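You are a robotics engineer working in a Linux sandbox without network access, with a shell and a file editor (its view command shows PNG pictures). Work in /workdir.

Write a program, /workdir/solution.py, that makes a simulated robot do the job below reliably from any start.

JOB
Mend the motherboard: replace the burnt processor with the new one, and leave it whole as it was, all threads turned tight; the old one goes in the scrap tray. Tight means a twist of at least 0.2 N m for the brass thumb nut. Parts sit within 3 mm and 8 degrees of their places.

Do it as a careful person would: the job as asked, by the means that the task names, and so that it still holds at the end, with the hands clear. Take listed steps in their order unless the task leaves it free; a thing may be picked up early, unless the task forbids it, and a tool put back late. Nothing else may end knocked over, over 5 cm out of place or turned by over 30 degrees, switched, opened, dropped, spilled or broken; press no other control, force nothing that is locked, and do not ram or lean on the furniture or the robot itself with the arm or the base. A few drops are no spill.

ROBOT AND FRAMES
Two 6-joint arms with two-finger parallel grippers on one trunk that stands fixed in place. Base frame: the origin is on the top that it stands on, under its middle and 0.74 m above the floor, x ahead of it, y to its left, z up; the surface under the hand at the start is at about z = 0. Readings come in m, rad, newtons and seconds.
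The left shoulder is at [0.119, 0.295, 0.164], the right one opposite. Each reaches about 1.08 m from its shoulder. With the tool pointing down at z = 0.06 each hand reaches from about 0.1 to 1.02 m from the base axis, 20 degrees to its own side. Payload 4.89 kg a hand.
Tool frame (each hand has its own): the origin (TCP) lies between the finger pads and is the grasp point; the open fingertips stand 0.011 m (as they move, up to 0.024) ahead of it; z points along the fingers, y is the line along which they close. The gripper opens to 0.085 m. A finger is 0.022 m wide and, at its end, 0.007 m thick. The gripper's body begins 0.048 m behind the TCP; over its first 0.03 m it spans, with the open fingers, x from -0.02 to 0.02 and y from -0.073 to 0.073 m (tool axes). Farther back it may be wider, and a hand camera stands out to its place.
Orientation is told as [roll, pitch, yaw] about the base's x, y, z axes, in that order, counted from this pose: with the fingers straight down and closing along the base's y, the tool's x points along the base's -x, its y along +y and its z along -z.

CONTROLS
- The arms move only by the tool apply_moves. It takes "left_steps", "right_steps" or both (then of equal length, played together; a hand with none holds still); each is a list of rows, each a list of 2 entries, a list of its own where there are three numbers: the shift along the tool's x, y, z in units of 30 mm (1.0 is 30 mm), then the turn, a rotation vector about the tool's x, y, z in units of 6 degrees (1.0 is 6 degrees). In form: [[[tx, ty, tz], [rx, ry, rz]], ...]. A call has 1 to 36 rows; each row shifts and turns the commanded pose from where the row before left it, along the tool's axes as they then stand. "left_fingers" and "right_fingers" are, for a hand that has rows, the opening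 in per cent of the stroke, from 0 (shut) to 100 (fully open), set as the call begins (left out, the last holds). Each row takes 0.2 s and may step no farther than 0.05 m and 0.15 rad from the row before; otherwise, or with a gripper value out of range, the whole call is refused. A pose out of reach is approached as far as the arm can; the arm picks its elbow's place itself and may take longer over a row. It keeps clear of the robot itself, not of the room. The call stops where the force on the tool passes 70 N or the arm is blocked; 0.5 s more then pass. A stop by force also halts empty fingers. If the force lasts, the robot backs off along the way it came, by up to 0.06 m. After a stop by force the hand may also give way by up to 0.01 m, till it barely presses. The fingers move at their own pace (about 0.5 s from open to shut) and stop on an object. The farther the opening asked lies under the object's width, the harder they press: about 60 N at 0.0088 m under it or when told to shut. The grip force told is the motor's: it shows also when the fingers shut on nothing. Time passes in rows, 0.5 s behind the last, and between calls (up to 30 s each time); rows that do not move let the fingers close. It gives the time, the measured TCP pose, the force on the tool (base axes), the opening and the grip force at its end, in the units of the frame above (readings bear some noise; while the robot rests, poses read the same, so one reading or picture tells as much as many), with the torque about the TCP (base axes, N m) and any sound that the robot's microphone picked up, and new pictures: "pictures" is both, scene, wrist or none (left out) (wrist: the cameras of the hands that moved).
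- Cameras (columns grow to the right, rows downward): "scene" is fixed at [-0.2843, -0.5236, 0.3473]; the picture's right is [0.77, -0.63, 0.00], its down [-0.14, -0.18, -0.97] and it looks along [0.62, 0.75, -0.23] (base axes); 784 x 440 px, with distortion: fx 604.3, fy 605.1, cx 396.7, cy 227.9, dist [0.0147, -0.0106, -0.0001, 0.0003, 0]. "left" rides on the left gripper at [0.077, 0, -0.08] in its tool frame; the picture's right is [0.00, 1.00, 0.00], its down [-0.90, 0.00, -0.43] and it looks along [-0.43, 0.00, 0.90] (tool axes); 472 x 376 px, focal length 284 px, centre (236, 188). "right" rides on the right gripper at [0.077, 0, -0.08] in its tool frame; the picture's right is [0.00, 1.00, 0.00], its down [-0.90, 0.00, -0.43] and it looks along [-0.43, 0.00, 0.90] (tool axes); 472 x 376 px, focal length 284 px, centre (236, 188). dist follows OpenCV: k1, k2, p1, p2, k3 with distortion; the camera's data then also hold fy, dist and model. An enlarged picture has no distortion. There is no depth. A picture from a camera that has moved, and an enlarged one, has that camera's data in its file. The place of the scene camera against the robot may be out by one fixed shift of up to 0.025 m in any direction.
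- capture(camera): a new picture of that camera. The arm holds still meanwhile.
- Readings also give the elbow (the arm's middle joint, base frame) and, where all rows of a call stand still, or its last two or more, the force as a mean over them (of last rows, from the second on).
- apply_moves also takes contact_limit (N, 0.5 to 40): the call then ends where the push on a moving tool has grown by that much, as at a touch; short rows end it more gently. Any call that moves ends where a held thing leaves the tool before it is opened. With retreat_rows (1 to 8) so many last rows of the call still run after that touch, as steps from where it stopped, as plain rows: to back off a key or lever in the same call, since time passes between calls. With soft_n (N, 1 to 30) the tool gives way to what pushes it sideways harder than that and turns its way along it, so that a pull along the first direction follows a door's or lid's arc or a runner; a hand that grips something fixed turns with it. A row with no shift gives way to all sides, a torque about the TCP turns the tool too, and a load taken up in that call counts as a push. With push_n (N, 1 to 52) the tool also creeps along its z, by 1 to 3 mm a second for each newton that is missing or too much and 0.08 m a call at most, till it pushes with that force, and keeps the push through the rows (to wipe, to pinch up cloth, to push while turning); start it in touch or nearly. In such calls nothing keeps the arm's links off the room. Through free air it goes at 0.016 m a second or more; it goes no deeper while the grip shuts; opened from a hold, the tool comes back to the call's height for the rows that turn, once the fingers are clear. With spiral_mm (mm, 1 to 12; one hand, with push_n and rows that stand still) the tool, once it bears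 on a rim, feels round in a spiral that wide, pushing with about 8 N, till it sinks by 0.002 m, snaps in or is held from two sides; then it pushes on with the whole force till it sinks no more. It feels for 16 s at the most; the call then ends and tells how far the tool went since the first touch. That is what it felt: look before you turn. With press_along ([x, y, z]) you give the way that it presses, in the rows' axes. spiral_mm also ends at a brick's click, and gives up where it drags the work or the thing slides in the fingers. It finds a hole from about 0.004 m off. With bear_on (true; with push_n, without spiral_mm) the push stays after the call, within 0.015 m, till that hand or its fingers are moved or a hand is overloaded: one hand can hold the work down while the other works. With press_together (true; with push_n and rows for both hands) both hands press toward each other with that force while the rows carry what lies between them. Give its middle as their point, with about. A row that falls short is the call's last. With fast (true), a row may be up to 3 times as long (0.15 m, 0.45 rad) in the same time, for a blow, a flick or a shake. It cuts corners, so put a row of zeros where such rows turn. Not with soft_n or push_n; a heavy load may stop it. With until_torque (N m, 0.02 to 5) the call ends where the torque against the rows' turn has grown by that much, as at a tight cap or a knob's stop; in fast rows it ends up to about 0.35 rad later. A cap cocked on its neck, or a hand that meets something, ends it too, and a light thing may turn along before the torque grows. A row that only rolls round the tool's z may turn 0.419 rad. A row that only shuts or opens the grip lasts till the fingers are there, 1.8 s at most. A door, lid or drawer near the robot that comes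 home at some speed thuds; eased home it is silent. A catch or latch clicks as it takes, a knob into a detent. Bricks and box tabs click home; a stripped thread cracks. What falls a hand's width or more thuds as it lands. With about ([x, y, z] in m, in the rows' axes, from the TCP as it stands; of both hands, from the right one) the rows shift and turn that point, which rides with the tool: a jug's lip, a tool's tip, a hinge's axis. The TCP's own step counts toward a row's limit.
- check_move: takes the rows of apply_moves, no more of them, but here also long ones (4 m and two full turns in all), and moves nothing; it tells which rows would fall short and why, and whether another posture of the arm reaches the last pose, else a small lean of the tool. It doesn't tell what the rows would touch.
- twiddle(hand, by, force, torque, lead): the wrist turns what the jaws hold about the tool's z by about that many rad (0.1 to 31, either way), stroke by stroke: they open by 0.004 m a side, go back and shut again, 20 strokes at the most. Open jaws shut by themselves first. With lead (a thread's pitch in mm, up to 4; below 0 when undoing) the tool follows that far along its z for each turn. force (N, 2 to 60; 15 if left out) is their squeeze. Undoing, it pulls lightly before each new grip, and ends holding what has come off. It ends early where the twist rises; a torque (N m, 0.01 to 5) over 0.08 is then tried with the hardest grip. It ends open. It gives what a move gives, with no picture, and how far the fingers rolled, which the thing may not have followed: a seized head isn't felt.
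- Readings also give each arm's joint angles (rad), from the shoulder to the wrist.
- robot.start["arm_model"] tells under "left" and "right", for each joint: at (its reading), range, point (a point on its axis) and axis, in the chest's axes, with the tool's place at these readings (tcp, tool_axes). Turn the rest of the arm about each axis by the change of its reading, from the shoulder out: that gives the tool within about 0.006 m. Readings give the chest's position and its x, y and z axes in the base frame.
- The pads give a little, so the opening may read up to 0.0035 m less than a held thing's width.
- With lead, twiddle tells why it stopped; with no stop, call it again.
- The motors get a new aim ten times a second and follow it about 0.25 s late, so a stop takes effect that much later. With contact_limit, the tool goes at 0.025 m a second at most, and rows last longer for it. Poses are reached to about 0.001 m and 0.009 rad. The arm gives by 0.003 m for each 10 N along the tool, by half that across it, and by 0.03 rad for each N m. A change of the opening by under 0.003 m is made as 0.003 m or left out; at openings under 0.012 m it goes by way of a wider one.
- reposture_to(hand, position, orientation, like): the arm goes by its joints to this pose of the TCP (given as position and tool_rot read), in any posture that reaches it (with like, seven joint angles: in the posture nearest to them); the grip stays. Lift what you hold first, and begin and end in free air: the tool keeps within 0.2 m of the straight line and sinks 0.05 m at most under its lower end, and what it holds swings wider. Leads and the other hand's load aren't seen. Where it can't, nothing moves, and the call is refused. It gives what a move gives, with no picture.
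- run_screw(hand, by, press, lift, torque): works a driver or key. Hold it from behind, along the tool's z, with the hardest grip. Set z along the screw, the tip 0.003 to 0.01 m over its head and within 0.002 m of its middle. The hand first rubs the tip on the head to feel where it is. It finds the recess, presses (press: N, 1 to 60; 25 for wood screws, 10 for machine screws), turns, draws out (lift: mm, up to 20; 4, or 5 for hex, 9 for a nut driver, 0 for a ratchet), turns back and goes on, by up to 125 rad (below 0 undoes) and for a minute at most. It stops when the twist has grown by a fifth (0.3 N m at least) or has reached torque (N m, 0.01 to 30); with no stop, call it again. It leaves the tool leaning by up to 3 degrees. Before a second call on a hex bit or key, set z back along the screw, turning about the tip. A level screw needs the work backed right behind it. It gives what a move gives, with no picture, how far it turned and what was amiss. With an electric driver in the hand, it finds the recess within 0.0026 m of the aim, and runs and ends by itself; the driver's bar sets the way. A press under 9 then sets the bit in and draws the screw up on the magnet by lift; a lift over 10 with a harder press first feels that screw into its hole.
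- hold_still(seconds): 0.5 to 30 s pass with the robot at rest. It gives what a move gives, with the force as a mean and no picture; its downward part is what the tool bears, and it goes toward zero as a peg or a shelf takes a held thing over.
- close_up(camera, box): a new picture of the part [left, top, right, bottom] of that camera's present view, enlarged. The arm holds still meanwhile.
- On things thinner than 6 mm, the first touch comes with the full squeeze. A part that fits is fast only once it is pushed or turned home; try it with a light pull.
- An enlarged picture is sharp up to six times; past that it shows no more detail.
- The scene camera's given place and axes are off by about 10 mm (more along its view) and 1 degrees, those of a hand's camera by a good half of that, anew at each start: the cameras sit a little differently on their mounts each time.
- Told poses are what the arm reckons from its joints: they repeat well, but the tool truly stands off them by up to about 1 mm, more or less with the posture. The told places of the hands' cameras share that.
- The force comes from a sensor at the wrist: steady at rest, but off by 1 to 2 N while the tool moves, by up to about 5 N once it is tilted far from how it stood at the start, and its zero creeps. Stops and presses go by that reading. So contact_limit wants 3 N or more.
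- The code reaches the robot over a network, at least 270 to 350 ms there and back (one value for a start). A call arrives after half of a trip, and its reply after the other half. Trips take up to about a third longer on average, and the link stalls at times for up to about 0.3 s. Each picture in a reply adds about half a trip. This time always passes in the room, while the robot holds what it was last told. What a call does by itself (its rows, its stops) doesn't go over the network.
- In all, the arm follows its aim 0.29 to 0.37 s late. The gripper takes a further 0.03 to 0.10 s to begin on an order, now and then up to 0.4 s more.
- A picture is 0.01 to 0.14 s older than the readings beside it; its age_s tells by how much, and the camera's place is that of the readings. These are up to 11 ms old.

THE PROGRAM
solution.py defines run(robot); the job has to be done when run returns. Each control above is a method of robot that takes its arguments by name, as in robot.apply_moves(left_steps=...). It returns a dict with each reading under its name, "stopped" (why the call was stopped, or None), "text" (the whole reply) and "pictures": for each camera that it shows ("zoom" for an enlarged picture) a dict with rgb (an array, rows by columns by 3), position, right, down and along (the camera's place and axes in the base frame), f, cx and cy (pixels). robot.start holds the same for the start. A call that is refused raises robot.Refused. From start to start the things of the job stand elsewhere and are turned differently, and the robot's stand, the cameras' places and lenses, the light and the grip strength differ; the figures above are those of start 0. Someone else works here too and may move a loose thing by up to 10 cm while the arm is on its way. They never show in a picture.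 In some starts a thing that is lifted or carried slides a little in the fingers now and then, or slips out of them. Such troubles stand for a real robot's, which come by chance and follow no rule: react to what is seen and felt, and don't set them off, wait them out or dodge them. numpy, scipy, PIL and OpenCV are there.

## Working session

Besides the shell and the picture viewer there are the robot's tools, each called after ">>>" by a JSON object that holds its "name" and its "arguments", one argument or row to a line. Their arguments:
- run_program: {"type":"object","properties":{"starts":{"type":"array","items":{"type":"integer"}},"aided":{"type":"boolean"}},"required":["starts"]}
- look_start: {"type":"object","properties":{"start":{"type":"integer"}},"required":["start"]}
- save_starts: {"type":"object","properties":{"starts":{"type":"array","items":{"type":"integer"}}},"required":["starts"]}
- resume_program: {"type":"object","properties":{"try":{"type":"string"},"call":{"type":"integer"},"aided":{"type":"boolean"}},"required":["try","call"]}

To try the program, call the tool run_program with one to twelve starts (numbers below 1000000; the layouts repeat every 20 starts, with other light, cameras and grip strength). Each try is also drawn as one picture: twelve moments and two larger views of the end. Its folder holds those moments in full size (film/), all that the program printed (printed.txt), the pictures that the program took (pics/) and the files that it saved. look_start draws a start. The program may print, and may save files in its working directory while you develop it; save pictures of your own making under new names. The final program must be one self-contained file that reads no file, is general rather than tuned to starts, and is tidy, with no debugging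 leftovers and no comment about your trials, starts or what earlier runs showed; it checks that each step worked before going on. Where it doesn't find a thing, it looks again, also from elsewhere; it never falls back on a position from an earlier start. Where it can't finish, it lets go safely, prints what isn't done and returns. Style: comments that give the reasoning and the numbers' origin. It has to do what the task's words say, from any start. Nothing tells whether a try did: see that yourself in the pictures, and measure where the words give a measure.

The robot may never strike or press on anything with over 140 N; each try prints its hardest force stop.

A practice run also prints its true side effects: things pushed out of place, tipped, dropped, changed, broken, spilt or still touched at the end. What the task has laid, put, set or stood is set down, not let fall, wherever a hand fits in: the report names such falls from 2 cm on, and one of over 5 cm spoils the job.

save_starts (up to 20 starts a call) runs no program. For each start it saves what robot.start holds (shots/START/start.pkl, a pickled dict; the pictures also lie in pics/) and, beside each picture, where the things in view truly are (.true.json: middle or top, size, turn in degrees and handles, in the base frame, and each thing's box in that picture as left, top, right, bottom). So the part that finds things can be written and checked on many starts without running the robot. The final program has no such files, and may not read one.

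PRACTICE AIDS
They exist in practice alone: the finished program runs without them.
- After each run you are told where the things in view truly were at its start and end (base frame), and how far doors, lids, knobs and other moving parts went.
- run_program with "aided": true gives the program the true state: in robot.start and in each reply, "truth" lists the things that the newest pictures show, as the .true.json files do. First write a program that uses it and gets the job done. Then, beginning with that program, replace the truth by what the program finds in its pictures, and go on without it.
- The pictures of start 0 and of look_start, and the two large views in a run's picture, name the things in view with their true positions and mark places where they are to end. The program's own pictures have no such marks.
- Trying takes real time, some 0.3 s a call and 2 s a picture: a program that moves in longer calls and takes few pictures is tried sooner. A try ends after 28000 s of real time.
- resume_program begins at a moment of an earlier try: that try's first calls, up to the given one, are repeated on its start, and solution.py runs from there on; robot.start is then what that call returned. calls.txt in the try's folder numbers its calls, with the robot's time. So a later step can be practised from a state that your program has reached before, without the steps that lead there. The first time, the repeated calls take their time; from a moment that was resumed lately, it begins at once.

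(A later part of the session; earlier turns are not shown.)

```bash
cd /workdir && sed -n 1,480p src/e_job.py
```

```text
# ---------------------------------------------------------------------------- the job

class Thing:
    """Something on the bench, and where it is believed to be."""

    def __init__(self, name, shape, period, body=None):
        self.name, self.shape, self.body = name, shape, body or shape
        self.period = period        # the turn after which it looks the same; 0 if it is round
        self.frame = None
        self.doubtful = False       # it may lie anywhere, and any way up

    def middle(self):
        return apply(self.frame, self.shape.middle)

    def is_upright(self):
        return tilt_of(self.frame) < 4 * DEG


class Part(Thing):
    """A thing that is carried. For its seat it is gripped across its x."""

    def __init__(self, name, shape, period, width, tips, opening, seat_y, seat_z, entry, slack):
        super().__init__(name, shape, period)
        self.width = width * MM
        self.tips = tips * MM           # height of the fingertips over its foot
        self.opening = opening * MM     # of the fingers going down round it
        self.in_board = shift(0, seat_y * MM, seat_z * MM)
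        self.entry = entry * MM         # this far over its seat it is clear of studs or guides
        self.slack = slack * MM         # seen higher than this over its seat, it stands on a rim
        self.seat = None
        self.grip = None                # its pose in the tool's frame
        self.gripped_shape = None
        self.height_error = 0.0         # of the camera's measure, where the part is known to sit
        self.wrist_end = WRIST_RANGE    # how far the wrist gets clockwise at its seat

    def is_seated(self, frame):
        return np.linalg.norm((frame - self.seat)[:3, 3]) < 9 * MM


LEANS = np.arange(-40, 71, 10) * DEG        # beyond them the camera or the wrist meets the bench
Grasp = namedtuple('Grasp', 'tool width opening')

PITCH = 1 * MM              # of the studs' thread
THREAD = 6.2 * MM           # a nut comes free this far over its seat
SNUG = 0.6 * MM             # the nuts wait this far over their seats till both are on
TIGHT = 0.3                 # N m; the job asks for 0.2, and the sensor is good to 0.03
LIGHT_GRIP, HARD_GRIP = 5 * MM, 10 * MM     # asked under the width: about 35 N and 60 N
CARRY_HEIGHT, CARRY_STEP = 12 * MM, 18 * MM     # low and at 0.09 m/s: what slips does not tumble
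ROOM = 0.13                 # the camera stands out 0.1 m from the TCP
INNER_REACH = 0.26          # an upright tool gets no nearer than 0.24 m to the arm's axis
SURVEY = ((0.42, -0.52), (0.3, -0.22), (0.28, 0.0))
FURTHER_SURVEY = ((0.3, 0.15), (0.5, -0.2), (0.2, -0.1), (0.35, -0.7))


def is_new(tool, tried):
    """Whether a tool pose differs from all those tried, by 8 degrees or 12 mm."""
    return all(np.abs(tool - other)[:3, :3].max() > 0.14 or np.abs(tool - other)[:3, 3].max() > 12 * MM
               for other in tried)


class Job:
    def __init__(self, robot):
        self.robot = robot
        self.hand, self.idle_hand = Hand(robot, 'right'), Hand(robot, 'left')
        self.eye = Eye(robot, self.hand)
        self.bench = Bench()
        half, full = np.pi, 2 * np.pi
        self.board = Thing('board', board_shape(), full, BOARD_BODY)
        self.tray = Thing('scrap tray', tray_shape(), half, TRAY_BODY)
        self.pad = Thing('pad', pad_shape(), half / 2, PAD_BODY)
        # name, shape, period, width, fingertip height, opening, seat y and z, entry height, slack
        self.fan = Part('fan', fan_shape(), half, 55, 1.5, 72, 0, 68, 13, 1.5)
        self.nuts = [Part(f'{name} thumb nut', nut_shape(), 0, 25.6, 2.5, 38, y, 65, 29, 1.5)
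                     for name, y in (('first', -STUD_Y), ('second', STUD_Y))]
        self.bar = Part('clamp bar', bar_shape(), half, 14, 3.2, 30, 0, 55.7, 39, 2.5)
        self.sink = Part('heat sink', sink_shape(), half, 50, 12, 66, 0, 31.8, 10, 1.5)
        self.old, self.new = (
            Part(f'{name} processor', processor_shape(*colours), full, 40, -3, 52, 0, 26, 8, 1.2)
            for name, *colours in (('burnt', 'brown', 'olive'), ('new', 'grey', 'green')))
        self.parts = [self.fan, *self.nuts, self.bar, self.sink, self.old, self.new]

    def steps(self):
        """The job as (what it achieves, function, arguments)."""
        cooler = [self.fan, *self.nuts, self.bar, self.sink]
        steps = [('the board, tray and new processor found', self.survey)]
        steps += [(f'the {part.name} taken off', self.take_off, part) for part in cooler]
        steps += [('the burnt processor laid in the scrap tray', self.scrap)]
        steps += [(f'the {part.name} put on', self.put_on, part)
                  for part in (self.new, self.sink, self.bar)]
        steps += [(f'the {nut.name} screwed on', self.screw_on, nut) for nut in self.nuts]
        steps += [('the thumb nuts turned tight', self.tighten)]
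        steps += [('the fan pushed on', self.put_on, self.fan)]
        steps += [('the scrap tray checked', self.check_scrap)]
        return steps

    # ------------------------------------------------------------------------ finding things

    def survey(self):
        """Map the bench from over the leaflet's top, then calibrate the camera on the board."""
        # Parked so, the left arm has its shoulder turned away from the board and its elbow drawn
        # back, and its wrist stays 0.1 m under the wall shelf.
        self.idle_hand.rise(0.42)
        self.idle_hand.move(upright(0.45, 0.2, 0.5, 0))
        self.hand.rise(0.4)
        views, things = [], (self.board, self.tray, self.pad)
        for k, place in enumerate(SURVEY + FURTHER_SURVEY):
            self.hand.move(upright(*place, 0.4, 90 * DEG), gap=OPEN)
            views.append(self.eye.wide())
            if k + 1 >= len(SURVEY):
                self.learn_bench_colour(views)
                if all([self.spot(thing, views) for thing in things]):
                    break
        else:
            missing = [thing.name for thing in things if thing.frame is None]
            raise Trouble('cannot see the ' + ' or the '.join(missing))
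        views += self.calibrate()
        for view in views:
            view.camera = view.told @ self.eye.mount_error
            self.bench.add(view)
        for thing in (self.tray, self.pad):         # once more, with the camera's true place
            thing.frame = find(views[:k + 1], thing.shape, thing.frame, (0.024, 0.024, 0),
                               (0, 0, 5 * DEG), 4 * MM, RESTING, count=1).frame
        self.bench.finish(things)
        for part in self.parts:
            part.seat = part.frame = self.board.frame @ part.in_board
        self.new.frame = self.pad.frame @ shift(z=16 * MM)      # on the pad's pedestal

    def learn_bench_colour(self, views):
        """The bench is what most of the survey pictures show."""
        if self.eye.bench_chroma is None:
            samples = np.concatenate([chroma(view.rgb[:250:4, ::4]).reshape(-1, 2) for view in views])
            mode = np.median(samples, axis=0)
            for _ in range(5):
                mode = samples[np.linalg.norm(samples - mode, axis=1) < 0.12].mean(0)
            self.eye.bench_chroma = mode
            for view in views:
                view.bench_chroma = mode

    def glimpses(self, thing, view, count, way_up=np.eye(4), height=0):
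        """The fits anywhere in a wide view that have the thing's colours."""
        eye, shape = view.camera[:3, 3], thing.shape
        middle = eye + view.camera[:3, 2] * (height - eye[2]) / view.camera[2, 2]
        reach = 0.7 * eye[2]
        swing = thing.period / 2 if abs(way_up[2, 2]) > 0.5 else np.pi
        fits = find_all([view], shape, lying(shape, way_up, middle), (reach, reach, 0), (0, 0, swing),
                        max(shape.radius / 12, 4 * MM), RESTING, count=count)
        return [fit for fit in fits if fit.colour > 0.45]

    def spot(self, thing, views):
        """Find a large thing in the survey views."""
        if thing.frame is None:
            fits = [fit for view in views for fit in self.glimpses(thing, view, 2) if fit.met > 0.4]
            if fits:
                thing.frame = max(fits, key=merit).frame
        return thing.frame is not None

    def calibrate(self):
        """Find the board and the error of the camera's told place together. Views from four
        sides separate the two, shifted views fix the yaw, near and leaning ones the rest."""
        shape, rough = self.board.shape, self.board.frame
        self.hand.move(upright(rough[0, 3], rough[1, 3], 0.4, 90 * DEG))
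        views, sightings = [], []
        for yaw, aside, height, lean in ((90, 0, 0.25, 0), (180, 0.05, 0.19, 0), (180, -0.05, 0.19, 0),
                                         (90, 0, 0.2, 25), (90, 0, 0.125, 0), (0, 0.05, 0.19, 0),
                                         (0, -0.05, 0.19, 0), (-90, 0, 0.2, 0), (-90, 0, 0.125, 0)):
            goal = rough @ upright(0, aside, height, yaw * DEG) @ turn(y=lean * DEG)
            if not self.hand.can_reach(goal):
                continue
            self.hand.move(goal)
            view = self.eye.wide()
            views.append(view)
            fit = find([view], shape, rough, (0.03, 0.03, 0.021), (0, 0, 4 * DEG), 3 * MM, LOOSE, count=2)
            if fit.met > 0.55:
                seen, pixels, _ = view.outline(shape, fit.frame)
                sightings.append((view, shape.points[seen][::3], pixels[::3]))
                if len(sightings) == 1:
                    rough = shift(*fit.frame[:2, 3]) @ turn(z=yaw_of(fit.frame))
        if len(sightings) < 4:
            raise Trouble('cannot make out the board')
        # The mount is good to about 8 mm and 0.6 degrees; the board lies on the bench, at z = 0.
        spread = np.array([8 * MM] * 3 + [0.6 * DEG] * 3 + [0.03, 0.03, 5 * DEG])

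        def unknowns(x):
            x = x * spread
            return twist(x[:6]), shift(*rough[:2, 3] + x[6:8]) @ turn(z=yaw_of(rough) + x[8])

        def misfit(x):
            error, frame = unknowns(x)
            return np.concatenate([x] + [
                (view.project(apply(inv(view.told @ error) @ frame, points)) - pixels).ravel() / 1.5
                for view, points, pixels in sightings])

        solution = np.zeros(9)
        for loss in ('soft_l1', 'cauchy'):      # the second all but ignores a view that was misread
            solution = optimize.least_squares(misfit, solution, loss=loss).x
        self.eye.mount_error, self.board.frame = unknowns(solution)
        return views

    def see(self, thing, guess):
        """Whether an upright thing lies about there, seen from where the hand is. Notes its pose."""
        view = self.eye.close(thing.shape, guess, 15 * MM)
        fit = find([view], thing.shape, guess, (0.02, 0.02, 0), (0, 0, thing.period / 2),
                   thing.shape.radius / 16 + 0.5 * MM, RESTING)
        if fit.met < 0.55 or merit(fit) < 0.7:
            return False
        thing.frame = fit.frame
        return True

    def sight(self, thing, guess):
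        """The same from close above it; for a part, from straight over its grasp."""
        grasp = self.usual_grasp(thing, guess) if isinstance(thing, Part) else None
        hover = self.raised(grasp.tool) if grasp else next(self.hovers(guess[:3, 3], 0.15), None)
        return hover is not None and self.travel(hover, OPEN) and self.see(thing, guess)

    def views_round(self, place, radius, count):
        """Close views of a place from different sides."""
        views, corners = [], place + lattice(*[[-radius, radius]] * 3)
        for hover in self.hovers(place, 0.11):
            if self.travel(hover, OPEN):
                views.append(self.eye.enlarged(corners))
            if len(views) == count:
                break
        return views

    def inspect(self, thing, place, proof):
        """Whether the thing lies about there in any pose, with a fit of that merit."""
        views = self.views_round(place, thing.shape.radius + 0.02, 3)
        if len(views) < 2:
            return False
        # The bare socket looks like a processor, so a fit that overlaps it has to be the better one.
        socket = refine(views, thing.shape, self.board.frame @ shift(z=SOCKET_FOOT * MM), np.eye(3), RESTING)
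        fits = [fit for fit in find_anyhow(views, thing.shape, thing.period, place)
                if merit(fit) > proof and fit.colour > 0.3 and self.may_lie(thing, fit.frame)
                and (merit(fit) > merit(socket) + 0.06 or distance(fit.frame, socket.frame) > 0.03)]
        if not fits:
            return False
        frame = max(fits, key=merit).frame
        if not thing.period:    # a round thing's x is free: take the level one
            frame = frame @ turn(z=np.arctan2(-frame[2, 0], frame[2, 1]))
        thing.frame, thing.doubtful = frame, False
        if thing.is_upright() and frame[2, 3] < 2 * MM:
            thing.frame = shift(*frame[:2, 3]) @ turn(z=yaw_of(frame))      # flat on the bench
        return True

    def may_lie(self, thing, frame):
        """Whether the thing would be borne by something there, without being sunk into the bench or
        board, or taken for another part or the socket. Loose things may have given way to it."""
        outside = apply(frame, thing.shape.skin)
        floor = np.clip(Relief([self.board], -4 * MM).under(outside) - 3 * MM, 0, (PCB_TOP - 1) * MM)
        others = [part.middle() for part in self.parts if part is not thing and not part.doubtful]
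        others.append(apply(self.board.frame, [0, 0, SOCKET_FOOT * MM]))
        return ((outside[:, 2] - floor).min() > -2.5 * MM
                and self.relief(6 * MM, thing).clearance(outside) < 5 * MM
                and np.linalg.norm(others - apply(frame, thing.shape.middle), axis=1).min() > 6 * MM)

    def suspects(self, thing, view):
        """Places in a wide view where the thing may lie, on the bench or on something,
        the likeliest first."""
        shape, places = thing.shape, []
        fits = [fit for way_up, height in product(shape.ways_up, (0, 0.025))
                for fit in self.glimpses(thing, view, 4, way_up, height)]
        known = [view.pixels(part.middle()) for part in self.parts      # its twin, if it has one
                 if part is not thing and part.shape.radius == shape.radius]
        for frame, _, _ in sorted(fits, key=merit, reverse=True):
            middle = apply(frame, shape.middle)
            pixel = view.pixels(middle)
            if (self.bench.room(middle) > -0.02         # the leaflet has pictures of the parts
                    and all(np.linalg.norm(pixel - other) > 0.014 * view.scale(frame) for other in known)):
                known.append(pixel)
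                places.append(np.r_[middle[:2], apply(frame, shape.corners())[:, 2].min()])
        return places[:3]

    def locate(self, thing):
        """Make sure of a thing's pose, searching farther and farther if it is not as it was."""
        if not thing.doubtful and thing.is_upright() and self.sight(thing, thing.frame):
            return
        print(f'Looking for the {thing.name}.')
        last = np.r_[thing.middle()[:2], np.clip(thing.frame[2, 3], 0, 0.03)]
        near = 0.04 if thing.doubtful else np.inf       # what fell lies near; what was moved, anywhere
        thing.doubtful = True

        def rank(place):
            return 1 if place is last else 2 * (np.linalg.norm((place - last)[:2]) > near)

        for yaw, proof in ((90, 0.95), (0, 0.8)):       # true fits come to 1.0 to 1.4, false ones to 0.75
            tried = []
            for lookout in self.lookouts(last, yaw * DEG):
                there = self.hand.can_reach(lookout) and self.travel(lookout, OPEN)
                places = self.suspects(thing, self.eye.wide()) if there else []
                for place in sorted(places + [last], key=rank):
                    if all(np.linalg.norm((place - other)[:2]) > 0.018 for other in tried):
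                        tried.append(place)
                        if self.inspect(thing, place, proof):
                            return
        raise Trouble(f'cannot find the {thing.name}')

    def lookouts(self, near, yaw):
        """Poses for wide views of the bench, the nearest first."""
        places = lattice(np.arange(0.1, 0.7, 0.05), np.arange(-0.8, 0.5, 0.05))
        usable = (self.bench.room(places) > ROOM - 0.02) & self.within_reach(places)
        chosen = []
        for place in sorted(places[usable], key=lambda place: np.linalg.norm(place - near[:2])):
            if all(np.linalg.norm(place - other) > 0.14 for other in chosen):
                chosen.append(place)
        return [upright(*place, 0.25, yaw) for place in chosen]

    def hovers(self, place, height):
        """Poses that look at a place from different sides and from that height over it. Beside a tall
        thing the tool has to lean, or else to stay above it."""
        outward = place[:2] - self.hand.base
        over = self.hand.base + outward * max(1, (INNER_REACH + 0.01) / np.linalg.norm(outward))
        for (lean, least), yaw in product(((0, 0), (35, 0), (-25, 0), (0, OVER_LEAFLET + 0.02)),
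                                          (90, -30, 180, -90, 30, 135)):
            hover = upright(*over, place[2], yaw * DEG) @ turn(y=lean * DEG) @ shift(z=-height)
            hover[2, 3] = max(hover[2, 3], least, self.safe_heights([hover], OPEN)[0])
            if self.intrusions(hover, hand_skin(OPEN)).max() <= 0 and self.hand.can_reach(hover):
                yield hover

    # ------------------------------------------------------------------------ getting about

    def within_reach(self, places):
        reach = np.linalg.norm(places[..., :2] - self.hand.base, axis=-1)
        return (reach > INNER_REACH + 0.02) & (reach < 0.75)

    def relief(self, margin, without=None):
        return Relief([thing for thing in (self.board, self.tray, self.pad, *self.parts)
                       if thing not in (without, self.hand.load)], margin)

    def skin(self, gap=None):
        """Points on the outside of the hand and its load, in the tool's frame."""
        part = self.hand.load
        if part:
            return np.r_[hand_skin(self.hand.gap), apply(part.grip, part.shape.skin)]
        return np.r_[hand_skin(self.hand.gap), hand_skin(gap or self.hand.gap)]

    def outside(self, tool, skin):
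        """The points of a hand's skin at a pose, and those of the arm."""
        return apply(tool, skin), self.hand.arm_skin(tool)

    def intrusions(self, tool, skin):
        return np.array([self.bench.intrusion(points) for points in self.outside(tool, skin)])

    def safe_heights(self, tools, gap=None):
        """The lowest TCP heights at which the hand may move sideways through these poses."""
        if self.hand.load:
            relief, clear = self.relief(12 * MM), CARRY_HEIGHT
        else:
            relief, clear = self.relief(26 * MM), 35 * MM
        skin = self.skin(gap)
        return np.array([tool[2, 3] - min(map(relief.clearance, self.outside(tool, skin))) + clear
                         for tool in tools])

    def bend(self, a, b, inner_reach):
        """Where the best way between two places bends. Each centimetre too near to a tall thing or
        to the arm's own axis makes a way count three times longer. A load goes round things
        rather than over them."""
        bends = np.r_[[(a + b) / 2], self.bench.cells[::7, :2]]
        relief, cost = self.relief(30 * MM), 0
        for end in (a, b):
            leg = end + np.linspace(0, 1, 16)[:, None, None] * (bends - end)
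            cramp = (np.maximum(ROOM - self.bench.room(leg), 0)
                     + np.maximum(inner_reach - np.linalg.norm(leg - self.hand.base, axis=2), 0))
            toll = 1 + 300 * cramp + (60 * relief.under(leg) if self.hand.load else 0)
            cost += toll.mean(0) * np.linalg.norm(bends - end, axis=1)
        return bends[cost.argmin()]

    def ways(self, goal, gap):
        """Paths to a pose, round tall things and over low ones, the best first. They differ in
        their bend and in where the tool turns; the last ones go over everything."""
        hand, skin = self.hand, self.skin(gap)
        step = CARRY_STEP if hand.load else ROW_SHIFT
        start, end = hand.tool[:3, 3], goal[:3, 3]
        axes_at, angle = hand.turning(goal)
        if distance(hand.tool, goal) < 4 * MM and angle < 4 * DEG:      # all but straight up or down
            yield hand.line(goal, step)
        allowed = np.maximum(self.intrusions(hand.tool, skin), self.intrusions(goal, skin)) + Bench.CELL
        bends = [self.bend(start[:2], end[:2], reach) for reach in (INNER_REACH, INNER_REACH + 0.1)]
        for lift, bend in product((0, OVER_LEAFLET), (*bends, self.board.frame[:2, 3])):
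            corners = np.repeat([start, [*bend, start[2]], [*end[:2], start[2]]], 2, axis=0)
            first, second = (np.linalg.norm(bend - place[:2]) + 1e-6 for place in (start, end))
            even = first / (first + second)
            for shares in ((0, 0, even, even, 1, 1), (0, 0, 0, 1, 1, 1),
                           (0, 1, 1, 1, 1, 1), (0, 0, 0, 0, 0, 1)):
                way = hand.stations(corners, shares, angle, step)
                tools = [pose(axes_at(share), place) for *place, share in way]
                heights = self.safe_heights(tools, gap) + lift
                heights[[0, -1]] = np.maximum(heights[[0, -1]], [start[2], end[2]])
                # Climb and sink at a slope of 1.5; in a turn the camera goes round at 0.1 m.
                legs = np.diff(way, axis=0, prepend=way[:1]) * [1, 1, 0, 0.1 * angle]
                gone = np.cumsum(np.linalg.norm(legs, axis=1))
                way[:, 2] = (heights - 1.5 * np.abs(gone - gone[:, None])).max(1)
                way = np.r_[way[:1], way, [[*end, 1]]]
                path = hand.through(way[:, :3], way[:, 3], goal, min(1.5 * step, ROW_SHIFT + 2 * MM))
                if all((self.intrusions(tool, skin) <= allowed).all() and not hand.locks(tool)
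                       for tool in path):
                    yield path

    def straightened(self, tool, gap=None):
        """A tool that leans far brings the arm down, so it is moved and turned upright.
        Gives the pose for that, in a list that is empty if there is no need or no room."""
        if tilt_of(tool @ DOWN) < 38 * DEG:
            return []
        stop = upright(*tool[:3, 3], yaw_of(tool @ DOWN))
        stop[2, 3] = max(stop[2, 3], self.safe_heights([stop], gap)[0])
        return [stop] if self.intrusions(stop, self.skin(gap)).max() <= 0 else []

    def travel(self, goal, gap=None):
        """Go to a pose; an empty hand takes that opening on the way. True if it got there."""
        hand = self.hand
        gap = None if hand.load else gap
        for stop in (*self.straightened(hand.tool, gap), *self.straightened(goal, gap), goal):
            path = next(filter(hand.can_follow, self.ways(stop, gap)), None)
            arrived = path is not None and hand.follow(path, gap)
        return arrived

    def can_reach(self, tool):
        """Whether the hand can come down to a pose, with the arm clear of things."""
        hand, arm, over = self.hand, self.hand.arm_skin(tool), self.raised(tool)
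        return (not hand.locks(tool) and self.bench.is_free(arm) and self.relief(0.02).clearance(arm) > 0.01
                and hand.can_reach(*self.straightened(over), over, tool))

    def raised(self, tool):
        """The pose over this one from which its surroundings are in good view."""
        return shift(z=0.07) @ tool

    # ------------------------------------------------------------------------ holding things

    def usual_grasp(self, part, frame, failed=()):
        """The grasp of an upright part that suits its seat, or None if there is no way to it.
        Close to the arm's own base the tool has to lean; that is about the closing line,
        so the pads stay flat."""
        askew = wrap(yaw_of(frame) - yaw_of(part.seat), np.pi) if part.period else 0
        seated, opening = part.is_seated(frame) and abs(askew) < 30 * DEG, part.opening
        if seated:      # only in line with the seat do the fingers pass between its guides
            opening = min(opening + 2 * distance(frame, part.seat) + 0.022 * np.tan(abs(askew)), OPEN)
            frame = shift(*(part.seat - frame)[:2, 3]) @ frame @ turn(z=-askew)
        checks = [(self.relief(margin, part), hand_skin(gap))
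                  for margin, gap in ((2 * MM, opening), (0, part.width))]
        if part.period:
            yaws = (90, -90)
        else:
            frame, yaws = shift(*frame[:3, 3]), (90, 0, 180, -90, 45, 135, -45, -135)
        for lean, yaw in product((0, -15, 15, -24, 24), yaws):
            tool = (frame @ upright(0, 0, part.tips, yaw * DEG) @ turn(y=lean * DEG)
                    @ shift(z=-tip_lead(part.width)))
            if not seated:
                lack = max(0, *(0.7 * MM - relief.clearance(apply(tool, skin)) for relief, skin in checks))
                if lack > 4.5 * MM - min(part.tips, 0) or not self.bench.is_free(apply(tool, checks[0][1])):
                    continue
                tool = shift(z=lack) @ tool
            if is_new(tool, failed) and self.can_reach(tool):
                return Grasp(tool, part.width, opening)
        return None

    def close_on(self, width, squeeze=HARD_GRIP):
        """Shut the fingers. True if they stop at that width."""
        self.hand.set_gap(max(width - squeeze, 0))
        return -3.2 * MM < self.hand.gap - width < 2 * MM

    def note_grip(self, part):
        """Measure a part that has just been gripped the usual way and still rests. The fingers
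        have drawn it to their middle and squared it up."""
        hand = self.hand
        level = turn(z=yaw_of(hand.tool @ DOWN))
        guess = shift(*part.frame[:3, 3]) @ level @ turn(z=-90 * DEG)
        if part.period and abs(wrap(yaw_of(guess) - yaw_of(part.frame))) > 90 * DEG:
            guess = guess @ turn(z=np.pi)
        guess = shift(*-hand.tool[:3, 1] * (inv(hand.tool) @ guess)[1, 3] * [1, 1, 0]) @ guess
        view = self.eye.close(part.shape, guess, 8 * MM)
        fit = find([view], part.shape, guess, (4 * MM, 1.4 * MM, 0), (0, 0, 0), 0.7 * MM, GRIPPED,
                   level[:3, :3])
        if fit.met < 0.45:
            return False
        part.grip = inv(hand.tool) @ fit.frame
        part.gripped_shape = as_seen(view, part.shape, fit.frame)
        hand.load = part
        return True

    def reach_for(self, grasp):
        """Come down round a part, in the plane of the pads, and shut the fingers on it."""
```

```bash
cd /workdir && sed -n 481,800p src/e_job.py
```

```text
        hand, across = self.hand, grasp.tool[:3, 1]
        back = shift(*0.025 * (Z - across[2] * across)) @ grasp.tool
        if not self.travel(shift(z=0.01) @ back, grasp.opening):
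            return False
        hand.move(back)
        hand.move(grasp.tool, step=5 * MM, contact_limit=5)
        if hand.tool[2, 3] - grasp.tool[2, 3] < 2 * MM and self.close_on(grasp.width):
            return True
        hand.release(grasp.opening)
        hand.move(shift(z=0.01) @ back, step=CARRY_STEP)
        return False

    def pick(self, part):
        """Find a part, stand it upright if it is not, grip it and lift it a little."""
        hand, failed = self.hand, []
        for _ in range(10):
            self.locate(part)
            grasp = self.usual_grasp(part, part.frame, failed) if part.is_upright() else None
            if grasp is None:
                self.set_right(part, failed)
                continue
            if self.reach_for(grasp):
                if self.note_grip(part):
                    # Slowly: the fan's sleeves let go with a jerk, at up to 40 N.
                    lift = part.entry + 8 * MM if part.is_seated(part.frame) else CARRY_HEIGHT
                    hand.rise(hand.tool[2, 3] + lift, step=5 * MM)
                    return
                self.let_go(grasp.opening)
            failed.append(grasp.tool)
            part.doubtful = True
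        raise Trouble(f'cannot grip the {part.name}')

    def check_grip(self, part):
        """Look at the held part, which may have slid or swung between the pads.
        Gives its pose, or None if it cannot be made out."""
        def is_between_pads(fit):       # unlike the socket below, which looks like a processor
            x, _, z = apply(inv(tool) @ fit.frame, shape.points).T
            return ((np.abs(x) < 12 * MM) & (z < tip_lead(part.width))).any()

        tool = self.hand.tool
        expected, axes, shape = tool @ part.grip, tool[:3, :3], part.gripped_shape
        view = self.eye.close(shape, expected, 12 * MM)
        fit = refine([view], shape, expected, axes, HELD)
        others = find_all([view], shape, expected, (15 * MM, 0, 15 * MM), (0, 60 * DEG, 0), 1.5 * MM,
                          SLID, axes, count=8)
        slid = max(filter(is_between_pads, others), key=merit, default=fit)
        if merit(slid) > merit(fit) + 0.04:
            fit = slid
        if fit.met < 0.5:
            return None
        part.grip = inv(tool) @ fit.frame
        return fit.frame

    def tool_for(self, part, frame):
        """The tool pose that puts the held part at frame."""
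        return frame @ inv(part.grip)

    def lower(self, goal):
        """Go down to a pose, or till the load bears. The arm gives 0.3 mm a newton and stops
        0.3 s late, so 2 mm rows overshoot by under 10 N."""
        self.hand.move(shift(z=-1.5 * MM) @ goal, step=2 * MM, contact_limit=5)

    def let_go(self, opening):
        hand = self.hand
        hand.release(opening)
        hand.move(shift(z=0.025) @ hand.tool, step=0.01)

    def set_down(self, part, frame):
        """Carry the held part to a level place and stand it there. False if there is no way."""
        hand, goal = self.hand, self.tool_for(part, frame)
        if not self.travel(shift(z=CARRY_HEIGHT + 6 * MM) @ goal):
            return False
        self.lower(goal)
        part.frame = shift(*(hand.tool - goal)[:2, 3]) @ frame
        # If it bears early, it has slid or something lies there.
        part.doubtful = hand.tool[2, 3] - goal[2, 3] > 4 * MM - min(part.tips, 0)
        self.let_go(min(hand.gap + 12 * MM, OPEN))
        return True

    def put_away(self, part, rest=np.eye(4)):
        """Stand the held part on the bench."""
        for _ in range(8):
            frame = self.free_place(part, rest)
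            done = self.set_down(part, frame)
            if not done or part.doubtful:
                self.bench.bare &= np.linalg.norm(self.bench.cells[:, :2] - frame[:2, 3], axis=1) > 0.04
            if done:
                return
        raise Trouble(f'no way to put the {part.name} down')

    def free_place(self, part, rest=np.eye(4)):
        """A pose on the bare bench for the held part, as near as there is room for it and the
        hand. rest is its pose on the bench's origin."""
        def radius(thing):
            return max(thing.shape.radius, thing.opening / 2 + 0.02)

        def away(place):
            return np.linalg.norm(bench.cells[:, :2] - place[:2], axis=1)

        hand, idle, bench = self.hand, self.idle_hand, self.bench
        taken = np.any([bench.under(thing.shape, thing.frame, 0.015)
                        for thing in (self.board, self.tray, self.pad)], axis=0)
        # The robot keeps its hand some way off the other arm's shoulder.
        spare = [bench.distance_from(taken) - radius(part), bench.clearance - ROOM,
                 away(idle.base + idle.wrist_offset * idle.elbow_axis(idle.tool)[:2]) - 0.22]
        spare += [away(other.middle()) - radius(part) - radius(other) - 0.01
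                  for other in self.parts if other is not part]
        # On a crowded bench a tighter place has to do: a centimetre less counts as 0.5 m of way.
        cost = away(hand.tool[:3, 3]) - 50 * np.minimum(spare, 0).sum(0)
        usable = bench.bare & self.within_reach(bench.cells) & (np.min(spare, axis=0) > -0.05)
        relief, skin = self.relief(12 * MM), np.r_[hand_skin(OPEN), self.skin()]
        unturned = yaw_of(hand.tool @ DOWN) - yaw_of(self.tool_for(part, rest) @ DOWN)
        while usable.any():
            place = bench.cells[np.argmin(np.where(usable, cost, np.inf))]
            for yaw in (0, 45, -45, 90, -90, 135, -135, 180):
                frame = shift(*place) @ turn(z=unturned + yaw * DEG) @ rest
                tool = self.tool_for(part, frame)
                points = apply(tool, skin)
                heights = relief.under(points)
                if (((heights == 0) | (points[:, 2] > heights + 10 * MM)).all()
                        and self.intrusions(tool, skin).max() < -0.01 and self.can_reach(tool)):
                    return frame
            usable &= away(place) > 0.03
        raise Trouble(f'no room to put the {part.name} down')

    def persist(self, part, attempt):
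        """Repeat an attempt with a part till it has worked; a dropped part is picked up again."""
        for _ in range(8):
            try:
                if attempt():
                    return
            except Dropped:
                print(f'The {part.name} has slipped out of the fingers.')
                part.frame, part.doubtful = self.hand.tool @ part.grip, True
                self.hand.rise(self.hand.tool[2, 3] + 0.05)
        raise Trouble(f'the {part.name} does not get to its place')

    # ------------------------------------------------------------------------ things lying askew

    def odd_grasps(self, part):
        """Every grasp of the part as it lies that is clear of its surroundings, with its drawbacks."""
        outside = apply(part.frame, part.shape.skin)
        pinches = [(apply(part.frame, middle), part.frame[:3, :3] @ line, width, 2 * MM, 0)
                   for middle, line, width in part.shape.pinches]
        if part in (self.old, self.new) and distance(part.frame, part.seat) < 12 * MM:
            # Turned between the socket's guides, it is taken by the corners that stick out.
            x, _, z = apply(inv(part.seat), outside).T
            middle = apply(part.seat, [(x.max() + x.min()) / 2, 0, z.mean()])
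            pinches.append((middle, part.seat[:3, 0], np.ptp(x), 0, 4))
        for middle, line, width, margin, drawback in pinches:
            if abs(line[2]) > 0.6:
                continue
            relief, opening = self.relief(margin, part), min(width + 12 * MM, OPEN)
            skin, fingers = np.r_[hand_skin(opening), hand_skin(width)], finger_solids(opening)
            down = line[2] * line - Z
            down /= np.linalg.norm(down)
            for across, lean, aside in product((line, -line), LEANS, span(9 * MM, 4.5 * MM)):
                base = pose(np.array([np.cross(across, down), across, down]).T, middle) @ turn(y=lean)
                for depth in np.array([10, 7, 4, 2, 0]) * MM:      # of the fingertips past the middle
                    tool = base @ shift(aside, 0, depth - tip_lead(width))
                    points, held = apply(tool, skin), apply(inv(tool), outside)
                    # The part must keep off the palm and lie nowhere in the open fingers' way down.
                    if (relief.clearance(points) > 0.8 * MM and self.bench.is_free(points)
                            and ((held[:, 2] > -42 * MM) | (held[:, 0] < -45 * MM)).all()
                            and not blocked(held, down @ tool[:3, :3], fingers).any()):
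                        yield (Grasp(tool, width, opening),
                               drawback + lean ** 2 + 2 * abs(line[2]) + 30 * abs(aside) - 80 * depth)

    def rests(self, part, grasp):
        """The ways to stand a part so gripped on the bench, turned about the closing line:
        (how far from upright that leaves it, the tool's lean, its pose on the bench's origin)."""
        grip, skin = inv(grasp.tool) @ part.frame, hand_skin(grasp.width)
        for down, rank in part.shape.downs:
            x, y, z = grip[:3, :3] @ down
            if abs(y) > 0.3:
                continue
            wanted = np.arctan2(-x, z)
            lean = np.clip(wanted, LEANS[0], LEANS[-1])
            if abs(wanted - lean) > (part.shape.tipping if rank == 0 else 0):
                continue
            tool = DOWN @ turn(y=lean)
            tool = shift(z=-apply(tool @ grip, part.shape.skin)[:, 2].min()) @ tool
            drop = max(2 * MM - apply(tool, skin)[:, 2].min(), 0)       # so that the hand clears the bench
            if drop < (3 if rank or wanted != lean else 6) * MM:        # flat on its foot it lands safely
                rest = shift(z=drop) @ tool @ grip
                yield rank + 0.5 * (wanted != lean), lean, shift(*-apply(rest, part.shape.middle)[:2]) @ rest

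    def set_right(self, part, failed):
        """Move a part that lies askew or hemmed in to a free place, as upright as one grasp
        allows. The tool can lean by little more than a right angle in all, so a part that is
        upside down is stood on its side first."""
        hand, tried = self.hand, list(failed)
        for other in self.parts:        # it may have pushed its neighbours aside
            gap = np.linalg.norm(other.middle() - part.middle()) - other.shape.radius - part.shape.radius
            if other is not part and gap < 0.01 and not other.is_seated(other.frame):
                self.sight(other, other.frame)
        on_edge = part is self.bar and abs(part.frame[2, 0]) > 0.98 and part.middle()[2] < 9 * MM
        if on_edge and self.topple(part):
            return
        plans = [(10 * rank + cost + lean ** 2, grasp, rest) for grasp, cost in self.odd_grasps(part)
                 for rank, lean, rest in self.rests(part, grasp)]
        for _, grasp, rest in sorted(plans, key=lambda plan: plan[0]):
            if is_new(grasp.tool, tried):
                if self.can_reach(grasp.tool):
                    break
                tried.append(grasp.tool)
        else:
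            return self.drag_out(part, failed)
        if self.reach_for(grasp):
            part.grip, hand.load = inv(grasp.tool) @ part.frame, part
            hand.rise(hand.tool[2, 3] + CARRY_HEIGHT, step=5 * MM)
            self.put_away(part, rest)
        else:
            failed.append(grasp.tool)
        part.doubtful = True

    def stroke(self, part, aside, pull, yaws):
        """Rest the shut fingertips on a part's top, that far from its middle, and draw them along.
        False if they cannot get there."""
        hand, (x, y, z) = self.hand, part.middle() + aside
        top = apply(part.frame, part.shape.skin)[:, 2].max()
        for lean, yaw in product((0, -20, 20), yaws):
            tool = upright(x, y, top, yaw) @ turn(y=lean * DEG) @ shift(z=-tip_lead(0))
            if (self.bench.is_free(apply(tool, hand_skin(0))) and self.can_reach(tool)
                    and self.travel(shift(z=0.012) @ tool, gap=0)):
                break
        else:
            return False
        self.lower(shift(z=z - top) @ tool)
        hand.move(shift(*pull) @ hand.tool, step=3 * MM, push_n=3)
        hand.rise(hand.tool[2, 3] + 0.04)
        part.frame, part.doubtful = shift(*pull) @ part.frame, True
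        return True

    def topple(self, bar):
        """Tip the bar off its narrow side, if there is room. Pushed, it only slides; so the fingers
        press on the last 2.5 mm of its top and draw that away. Their edge is 11 mm from the TCP."""
        swept = apply(bar.frame, bar.shape.middle + lattice([0], span(0.06, 0.01), span(0.04, 0.005)))
        if self.relief(3 * MM, bar).under(swept).any():
            return False
        yaw = np.arctan2(bar.frame[1, 2], bar.frame[0, 2])
        return any(self.stroke(bar, 13.5 * MM * way, 12 * MM * way, (yaw, yaw + np.pi))
                   for way in np.outer((1, -1), (np.cos(yaw), np.sin(yaw), 0)))

    def drag_out(self, part, failed):
        """Draw a part that the fingers cannot get round towards open ground, by a way not yet tried."""
        relief, outside = self.relief(14 * MM, part), apply(part.frame, part.shape.skin)

        def crowding(pull):
            return (relief.under(outside + pull).mean() + 0.1 * np.linalg.norm(pull)
                    + 0.3 * max(ROOM - self.bench.room(part.middle() + pull), 0)
                    + (not is_new(shift(*part.middle() + pull), failed)))

        pull = min((np.r_[pull, 0] for reach in (0.015, 0.03) for pull in circle(reach, count=16)),
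                   key=crowding)
        failed.append(shift(*part.middle() + pull))
        if not self.stroke(part, 0, pull, np.array([90, 0, 180, -90]) * DEG):
            raise Trouble(f'cannot reach the {part.name}')

    # ------------------------------------------------------------------------ taking apart

    def take_off(self, part):
        def attempt():
            if part in self.nuts and part.doubtful:     # it may have slid back onto its stud
                self.locate(part)
            if part in self.nuts and part.is_seated(part.frame):
                self.unscrew(part)
            else:
                self.pick(part)
            self.put_away(part)
            self.locate(part)
            return part.is_upright() and part.frame[2, 3] < 2 * MM

        self.persist(part, attempt)

    def over_nut(self, nut, height):
        """The tool, turned as it is now, at the grip of a nut that is so high over its seat."""
        x, y, z = nut.seat[:3, 3]
        return upright(x, y, z + height + nut.tips + tip_lead(nut.width), yaw_of(self.hand.tool @ DOWN))

    def reach_round(self, nut, height):
        """Bring the open fingers down round a nut on its stud."""
        hand = self.hand
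        x, y = nut.seat[:2, 3]
        if not (self.travel(upright(x, y, 0.14, 90 * DEG), nut.opening)
                and hand.move(self.over_nut(nut, height + 0.02))
                and hand.move(self.over_nut(nut, height), step=5 * MM, contact_limit=5)):
            raise Trouble(f'something is in the way of the {nut.name}')

    def turn_wrist(self, nut, height, wrist):
        """Let go of a nut and turn the wrist to that angle."""
        hand = self.hand
        if hand.asked != nut.opening:
            hand.release(nut.opening)
        hand.roll(wrist - hand.wrist)
        if np.linalg.norm((hand.tool - self.over_nut(nut, height))[:3, 3]) > 0.8 * MM:
            hand.move(self.over_nut(nut, height))

    def regrip(self, nut, height, wrist, squeeze):
        """Grip a nut anew with the wrist at that angle. Gives the force reading of the free hand."""
        self.turn_wrist(nut, height, wrist)
        free = self.hand.force[2]
        if not self.close_on(nut.width, squeeze):
            raise Trouble(f'the {nut.name} is not on its stud')
        return free

    def nut_height(self, nut, guess):
        """How high a nut on its stud is over its seat, or None if it cannot be made out."""
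        frame = shift(z=guess) @ nut.seat
        view = self.eye.close(nut.shape, frame, 6 * MM)
        spread = np.array([0.15 * MM, 0.15 * MM, 5 * MM, 0.3 * DEG, 0.3 * DEG, 0.1 * DEG])
        fit = find([view], nut.shape, frame, (0, 0, 8 * MM), (0, 0, 0), 0.5 * MM, spread)
        return fit.frame[2, 3] - nut.seat[2, 3] - nut.height_error if fit.met > 0.4 else None

    def unscrew(self, nut):
        """Turn a nut up in strokes of the wrist's whole range till it can be lifted off."""
        hand, height = self.hand, nut.frame[2, 3] - nut.seat[2, 3]
        self.reach_round(nut, height)
        if height == 0:
            self.turn_wrist(nut, 0, WRIST_RANGE)
```

```bash
cd /workdir && sed -n 801,1040p src/e_job.py; cat dev/build.sh dev/drops.py dev/auto.py dev/cases.txt
```

```text
            if hand.wrist < WRIST_RANGE - 0.1:      # the camera has come near the other arm
                nut.wrist_end = hand.wrist - 0.2
                self.turn_wrist(nut, 0, nut.wrist_end)
            nut.height_error = np.clip(self.nut_height(nut, 0) or 0, -1.2 * MM, 1.2 * MM)
        stroke = nut.wrist_end + WRIST_RANGE
        climb = stroke / (2 * np.pi) * PITCH
        for k in range(round(2 * THREAD / climb)):
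            free = self.regrip(nut, height, nut.wrist_end, LIGHT_GRIP if k else HARD_GRIP)
            hand.roll(-stroke, -climb)
            height = min(height + climb, THREAD + 0.5 * MM)
            if height < THREAD - 0.5 * MM:
                continue
            # A nut that the thread still holds pulls back with about 7 N when raised by 3 mm.
            hand.play([[[0, 0, -0.1], [0, 0, 0]], STILL, STILL])
            if hand.force[2] > free - 3.5:
                break
            hand.move(self.over_nut(nut, height))
        else:
            raise Trouble(f'the {nut.name} does not come off')
        hand.move(self.over_nut(nut, height))
        self.regrip(nut, THREAD, hand.wrist_at(upright(*hand.tool[:3, 3], 90 * DEG)), HARD_GRIP)
        nut.frame = shift(z=THREAD) @ nut.seat
        if not self.note_grip(nut):
            raise Trouble(f'cannot make out the {nut.name}')
        hand.move(self.over_nut(nut, nut.entry + 5 * MM), step=5 * MM)

    def places_in_tray(self):
        """Poses for the burnt processor in the tray, the middle first. Off the middle the fingers
        (41 mm to either side at the rim's height) still clear the walls, 62 and 52 mm out."""
        for lean, (along_grip, across), quarter in product(
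                (0, 12, -12, 20, -20), [(0, 0), *product((-1, 1), repeat=2)], range(4)):
            inner = (62, 52) if quarter % 2 == 0 else (52, 62)
            yield (self.tray.frame @ turn(z=quarter * np.pi / 2)
                   @ shift(along_grip * (inner[0] - 44) * MM, across * (inner[1] - 28) * MM,
                           (4 + 20 * np.sin(abs(lean) * DEG)) * MM) @ turn(x=lean * DEG))

    def over_tray(self):
        """Carry the burnt processor over the tray, which may be moved meanwhile. Gives its place,
        or None if there is no way with this grasp."""
        hand, tray = self.hand, self.tray
        for _ in range(4):
            for frame in self.places_in_tray():
                tool = self.tool_for(self.old, frame)
                if (abs(hand.wrist_at(tool) - hand.wrist) < 2.4 and self.can_reach(tool)
                        and self.travel(shift(z=26 * MM + CARRY_HEIGHT) @ tool)):       # over the rim
                    break
            else:
                return None
            before = tray.frame
            if not self.see(tray, before):
                self.locate(tray)
            elif distance(before, tray.frame) < 4 * MM:
                return frame
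        return None

    def is_scrapped(self):
        self.locate(self.tray)
        self.locate(self.old)
        x, y, z = apply(inv(self.tray.frame), self.old.middle())
        return abs(x) < 50 * MM and abs(y) < 40 * MM and z < 15 * MM

    def scrap(self):
        old = self.old

        def attempt():
            self.locate(self.tray)
            self.pick(old)
            frame = self.over_tray()
            if frame is None or not self.set_down(old, frame):
                self.put_away(old)
                return False
            old.frame = shift(*old.frame[:2, 3], 4 * MM) @ turn(z=yaw_of(old.frame))     # on its floor
            return self.is_scrapped()

        self.persist(old, attempt)

    def check_scrap(self):
        if not self.is_scrapped():
            self.scrap()

    # ------------------------------------------------------------------------ putting together

    def offer(self, part, target):
        """Bring the held part into its guides or onto its studs. True once it is down at target."""
        hand = self.hand
        clear = part.entry - (target[2, 3] - part.seat[2, 3]) + 2 * MM
        rim = 9 * MM if part is self.fan else part.slack        # the fan's sleeves grip before it is down
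        if not self.travel(shift(z=clear + 8 * MM) @ self.tool_for(part, target)):
            return False
        for _ in range(3):
            now = self.check_grip(part)
            if now is None or tilt_of(now) > 7 * DEG:       # it has swung: better gripped anew
                return False
            goal = self.tool_for(part, target)
            hand.move(shift(z=clear) @ goal, step=5 * MM, contact_limit=8)
            hand.settle(shift(z=clear) @ goal)
            hand.snapped = False
            self.lower(goal)
            now = self.check_grip(part)
            if now is not None and now[2, 3] - target[2, 3] > rim:
                hand.play([STILL] * 2, push_n=6, spiral_mm=4)       # it bears on a rim: feel round
                now = self.check_grip(part)
            if part is self.fan and now is not None and distance(now, target) < 2.5 * MM:
                now = self.push_home(part)
            # One camera tells a part that has slid to about 3 mm along its line of sight.
            if now is not None and np.linalg.norm((now - target)[:3, 3]) < 3.5 * MM:
                return True
            hand.rise(goal[2, 3] + clear + 8 * MM, step=5 * MM)
        return False

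    def push_home(self, part):
        """A push fit takes up to 45 N. It goes home by only 1.2 mm, so the ear tells it best."""
        for force in (25, 40, 52):
            if not self.hand.snapped:
                self.hand.play([STILL] * 8, push_n=force)
        return self.check_grip(part)

    def misfit(self, part):
        """How far any corner of a part is over or under its seat, seen from two sides."""
        shape = part.shape
        views = self.views_round(apply(part.seat, shape.middle), shape.radius, 2)
        fit = find(views, shape, part.seat, [2 * MM] * 3, [3 * DEG] * 3, 1 * MM, LOOSE, count=2)
        if fit.met < 0.45 or distance(fit.frame, part.seat) > 2.5 * MM:
            part.doubtful = True
            return np.inf
        part.frame = fit.frame
        return np.abs(apply(fit.frame, shape.corners()) - apply(part.seat, shape.corners()))[:, 2].max()

    def put_on(self, part):
        # What still measures high when it has been seated anew is likely the camera's error.
        tolerances = (part.slack + extra * MM for extra in chain([0.2, 0.6], repeat(1.5)))

        def attempt():
            self.pick(part)
            # A nut slides down the stud as far as the thread's start.
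            target = shift(z=THREAD * (part in self.nuts)) @ part.seat
            if not self.offer(part, target):
                self.put_away(part)
                return False
            part.frame = target
            if part in self.nuts:
                self.hand.release(part.opening)
                return True
            self.let_go(part.opening)
            return self.misfit(part) < next(tolerances)

        self.persist(part, attempt)

    def screw_on(self, nut):
        """Run a nut down to just over the bar. The bar rocks on the heat sink's edge, so a nut
        that goes lower than its seat lifts the other end six times as much."""
        hand, height = self.hand, THREAD
        self.put_on(nut)
        for _ in range(20):
            if height < SNUG + 0.1 * MM:
                break
            stroke = min(nut.wrist_end + WRIST_RANGE, (height - SNUG) / PITCH * 2 * np.pi)
            drop = stroke / (2 * np.pi) * PITCH
            # Every stroke ends at the wrist angle from which the seated nut was measured.
            self.regrip(nut, height, nut.wrist_end - stroke, LIGHT_GRIP)
            hand.play([[[0, 0, 1 * MM / 0.03], [0, 0, 0]]])         # 3 N, so that the thread catches
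            if hand.roll(stroke, drop, until_torque=0.15):
                height -= drop
            elif height > THREAD - 2 * MM:      # it has caught askew: back, and once more
                hand.roll(-WRIST_RANGE - hand.wrist, -PITCH)
            else:
                break
            self.turn_wrist(nut, height, nut.wrist_end)
            seen = self.nut_height(nut, height)
            if seen is not None:    # good to 0.3 mm; the turns tell more once the thread has caught
                height += (seen - height) * (0.4 if abs(seen - height) < 0.6 * MM else 1)
        else:
            raise Trouble(f'the {nut.name} does not run down its thread')
        nut.frame = shift(z=height) @ nut.seat
        hand.release(nut.opening)
        hand.rise(0.14)

    def twist_tight(self, nut):
        """Turn a nut till it takes the torque. Gives its height over the seat."""
        hand, height = self.hand, nut.frame[2, 3] - nut.seat[2, 3]
        self.reach_round(nut, height)
        hand.settle(self.over_nut(nut, height))
        for _ in range(4):
            hand.read(self.robot.twiddle(hand=hand.side, by=2 * np.pi, force=30, torque=TIGHT,
                                         lead=PITCH / MM))
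            if 'torque asked for' in hand.reply['text']:
                break
        else:
            raise Trouble(f'the {nut.name} does not come tight')
        hand.release(nut.opening)
        self.turn_wrist(nut, 0, nut.wrist_end)
        height = self.nut_height(nut, 0) or 0
        nut.frame = shift(z=height) @ nut.seat
        hand.rise(0.14)
        return height

    def tighten(self):
        """Each nut loads the other through the bar, so the one tightened first is gone over again.
        A nut that ends high would keep the fan from going home: then the other is backed off."""
        first, second = self.nuts
        for _ in range(3):
            if self.twist_tight(second) < 1.5 * MM:
                self.twist_tight(first)
                self.twist_tight(second)
                return
            self.reach_round(first, 0)
            self.regrip(first, 0, first.wrist_end, HARD_GRIP)
            self.hand.roll(-np.pi, -PITCH / 2)
            self.hand.release(first.opening)
        raise Trouble('the clamp bar does not come down level')

    def withdraw(self):
        """Put down what is held and take the hand away."""
        hand = self.hand
        try:
            if hand.load:
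                self.put_away(hand.load)
        except (Trouble, Dropped):
            pass
        if not hand.load:
            hand.rise(0.2)
            hand.rise(0.32, gap=OPEN)


def run(robot):
    job = Job(robot)
    steps = job.steps()
    try:
        while steps:
            _, function, *arguments = steps[0]
            function(*arguments)
            steps.pop(0)
        print('The motherboard is mended.')
    except (Trouble, robot.Refused) as reason:
        print(f'Stopped: {reason}. Not done: ' + '; '.join(step[0] for step in steps) + '.')
    job.withdraw()
#!/bin/bash
# build.sh [final | extra dev file]
cd /workdir; cat src/[a-z]_*.py > solution.py; [ "$1" = final ] || cat dev/hook.py $1 >> solution.py; python3 -c "import ast;ast.parse(open('solution.py').read())" && wc -l solution.py; python3 -m pyflakes solution.py 2>/dev/null | head
# drop what is carried, at random places on the way
_drop = {'count': {}, 'P': 0.35, 'MAX': 1, 'SALT': 3}
_travel = Job.travel
def _travel2(self, goal, gap=None):
    hand, part = self.hand, self.hand.load
    rng = _drop.setdefault('rng', np.random.default_rng(int(abs(self.eye.mount_error[0, 3]) * 1e5) + 1000 * _drop.get('SALT', 0)))
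    if part and _drop['count'].get(part.name, 0) < _drop['MAX'] and rng.random() < _drop['P']:
        path = next(filter(hand.can_follow, self.ways(goal, None)), None)
        if path is not None:
            _drop['count'][part.name] = _drop['count'].get(part.name, 0) + 1
            near = [k for k, T in enumerate(path) if self.relief(0.01).under(T[:3, 3]) > 0]
            k = rng.choice(near) if near and rng.random() < 0.7 else rng.integers(len(path))
            hand.follow(path[:k + 1]); _say('  PRINT DROP', part.name, _six(hand.tool @ part.grip))
            hand.release(hand.gap + 0.006); raise Dropped
    return _travel(self, goal, gap)
Job.travel = _travel2
# resume any logged run at a call: finds the run and call by the hand's position, rebuilds the Job, goes on for STEPS steps
exec(open('/workdir/dev/restore.py').read())
import re as _re
def _dev(robot):
    p = np.array(robot.start['right_position']) * 1e3
    for run_, call, steps_ in eval(open('/workdir/dev/cases.txt').read()):
        lines = open('/workdir/runs/%s/log.txt' % run_).read().split('\n')
        k = next(i for i, l in enumerate(lines) if ' #%d ' % call in l)
        q = np.array(_re.findall(r'\[([^\]]*)\]', lines[k])[0].split(), float)
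        if np.abs(p - q).max() < 0.6: break
    else: raise SystemExit('no case')
    names = {'fan': 'fan', 'first thumb nut': 'nut0', 'second thumb nut': 'nut1', 'clamp bar': 'bar', 'heat sink': 'sink', 'burnt processor': 'old', 'new processor': 'new', 'scrap tray': 'tray'}
    frames, step, lost = {}, None, None
    for l in lines[:k + 1]:
        m = _re.search(r'SIGHT (.*) True \[([^\]]*)\]\[([^\]]*)\]', l) or _re.search(r'DROP (.*) \[([^\]]*)\]\[([^\]]*)\]', l)
        if m: frames[names[m[1]]] = (*map(float, m[2].split()), float(m[3].split()[2]))
        m = _re.search(r'The (.*) has slipped', l)
        if m: lost = m[1]
        m = _re.search(r'MISFIT ([a-z ]*) \d', l) or _re.search(r'NUT()xx', l)
        if m: frames.pop(names[m[1]], None)
        m = _re.search(r'\d (TAKE_OFF|SCRAP|PUT_ON|SCREW_ON|TIGHTEN) ?(.*)', l)
        if m and not (m[1] == 'PUT_ON' and 'nut' in m[2]): step, lost = (m[1].lower(), m[2].strip()), None
    st = int(run_.split('start')[1]) % 20
    frames.setdefault('tray', (800, 800, 0, 0)); frames['pad'] = (800, 800, 0, 0)
    job = _restore(robot, run_, frames)
    views = []
    for f in sorted((f for f in _glob.glob('/workdir/runs/%s/pics/*right.png' % run_) if '/000_' not in f), key=lambda f: int(f.split('/')[-1].split('_')[0]))[:3]:
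        c = _json.load(open(f.replace('.png', '.json'))); c['rgb'] = cv2.imread(f)[..., ::-1]
        v = View(c, np.eye(4), OPEN, job.eye.mount_error, job.eye.bench_chroma); v.tool = v.told @ inv(job.eye.mount); views.append(v)
    for th in (job.pad, job.tray):
        if th.frame[0, 3] > .7: th.frame = None; job.spot(th, views)
    if 'new' not in frames and step[0] in ('take_off', 'scrap'): job.new.frame = job.pad.frame @ shift(z=.016)
    job.bench.finish((job.board, job.tray, job.pad))
    np.savez('cal.npz', e=job.eye.mount_error, b=job.board.frame, c=job.eye.bench_chroma)
    for part in job.parts:
        if part.name == lost: part.doubtful = True
    steps = job.steps()
    i = next(i for i, s in enumerate(steps) if s[1].__name__ in (step[0], 'g') and {'take_off': 'taken off', 'scrap': 'laid in', 'put_on': ' on', 'screw_on': 'screwed', 'tighten': 'tight'}[step[0]] in s[0] and step[1] in s[0] and not (step[0] == 'put_on' and 'off' in s[0]))
    _say('RESUME', run_, call, steps[i][0], lost, {n: np.round(f) for n, f in frames.items()})
    try:
        for _, f, *a in steps[i:i + steps_]: f(*a)
        print('steps done')
    except Trouble as e: print(e)
    job.withdraw()
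[('021_start22',553,1),('021_start36',448,1),('021_start37',350,1),('021_start19',55,1)]
```

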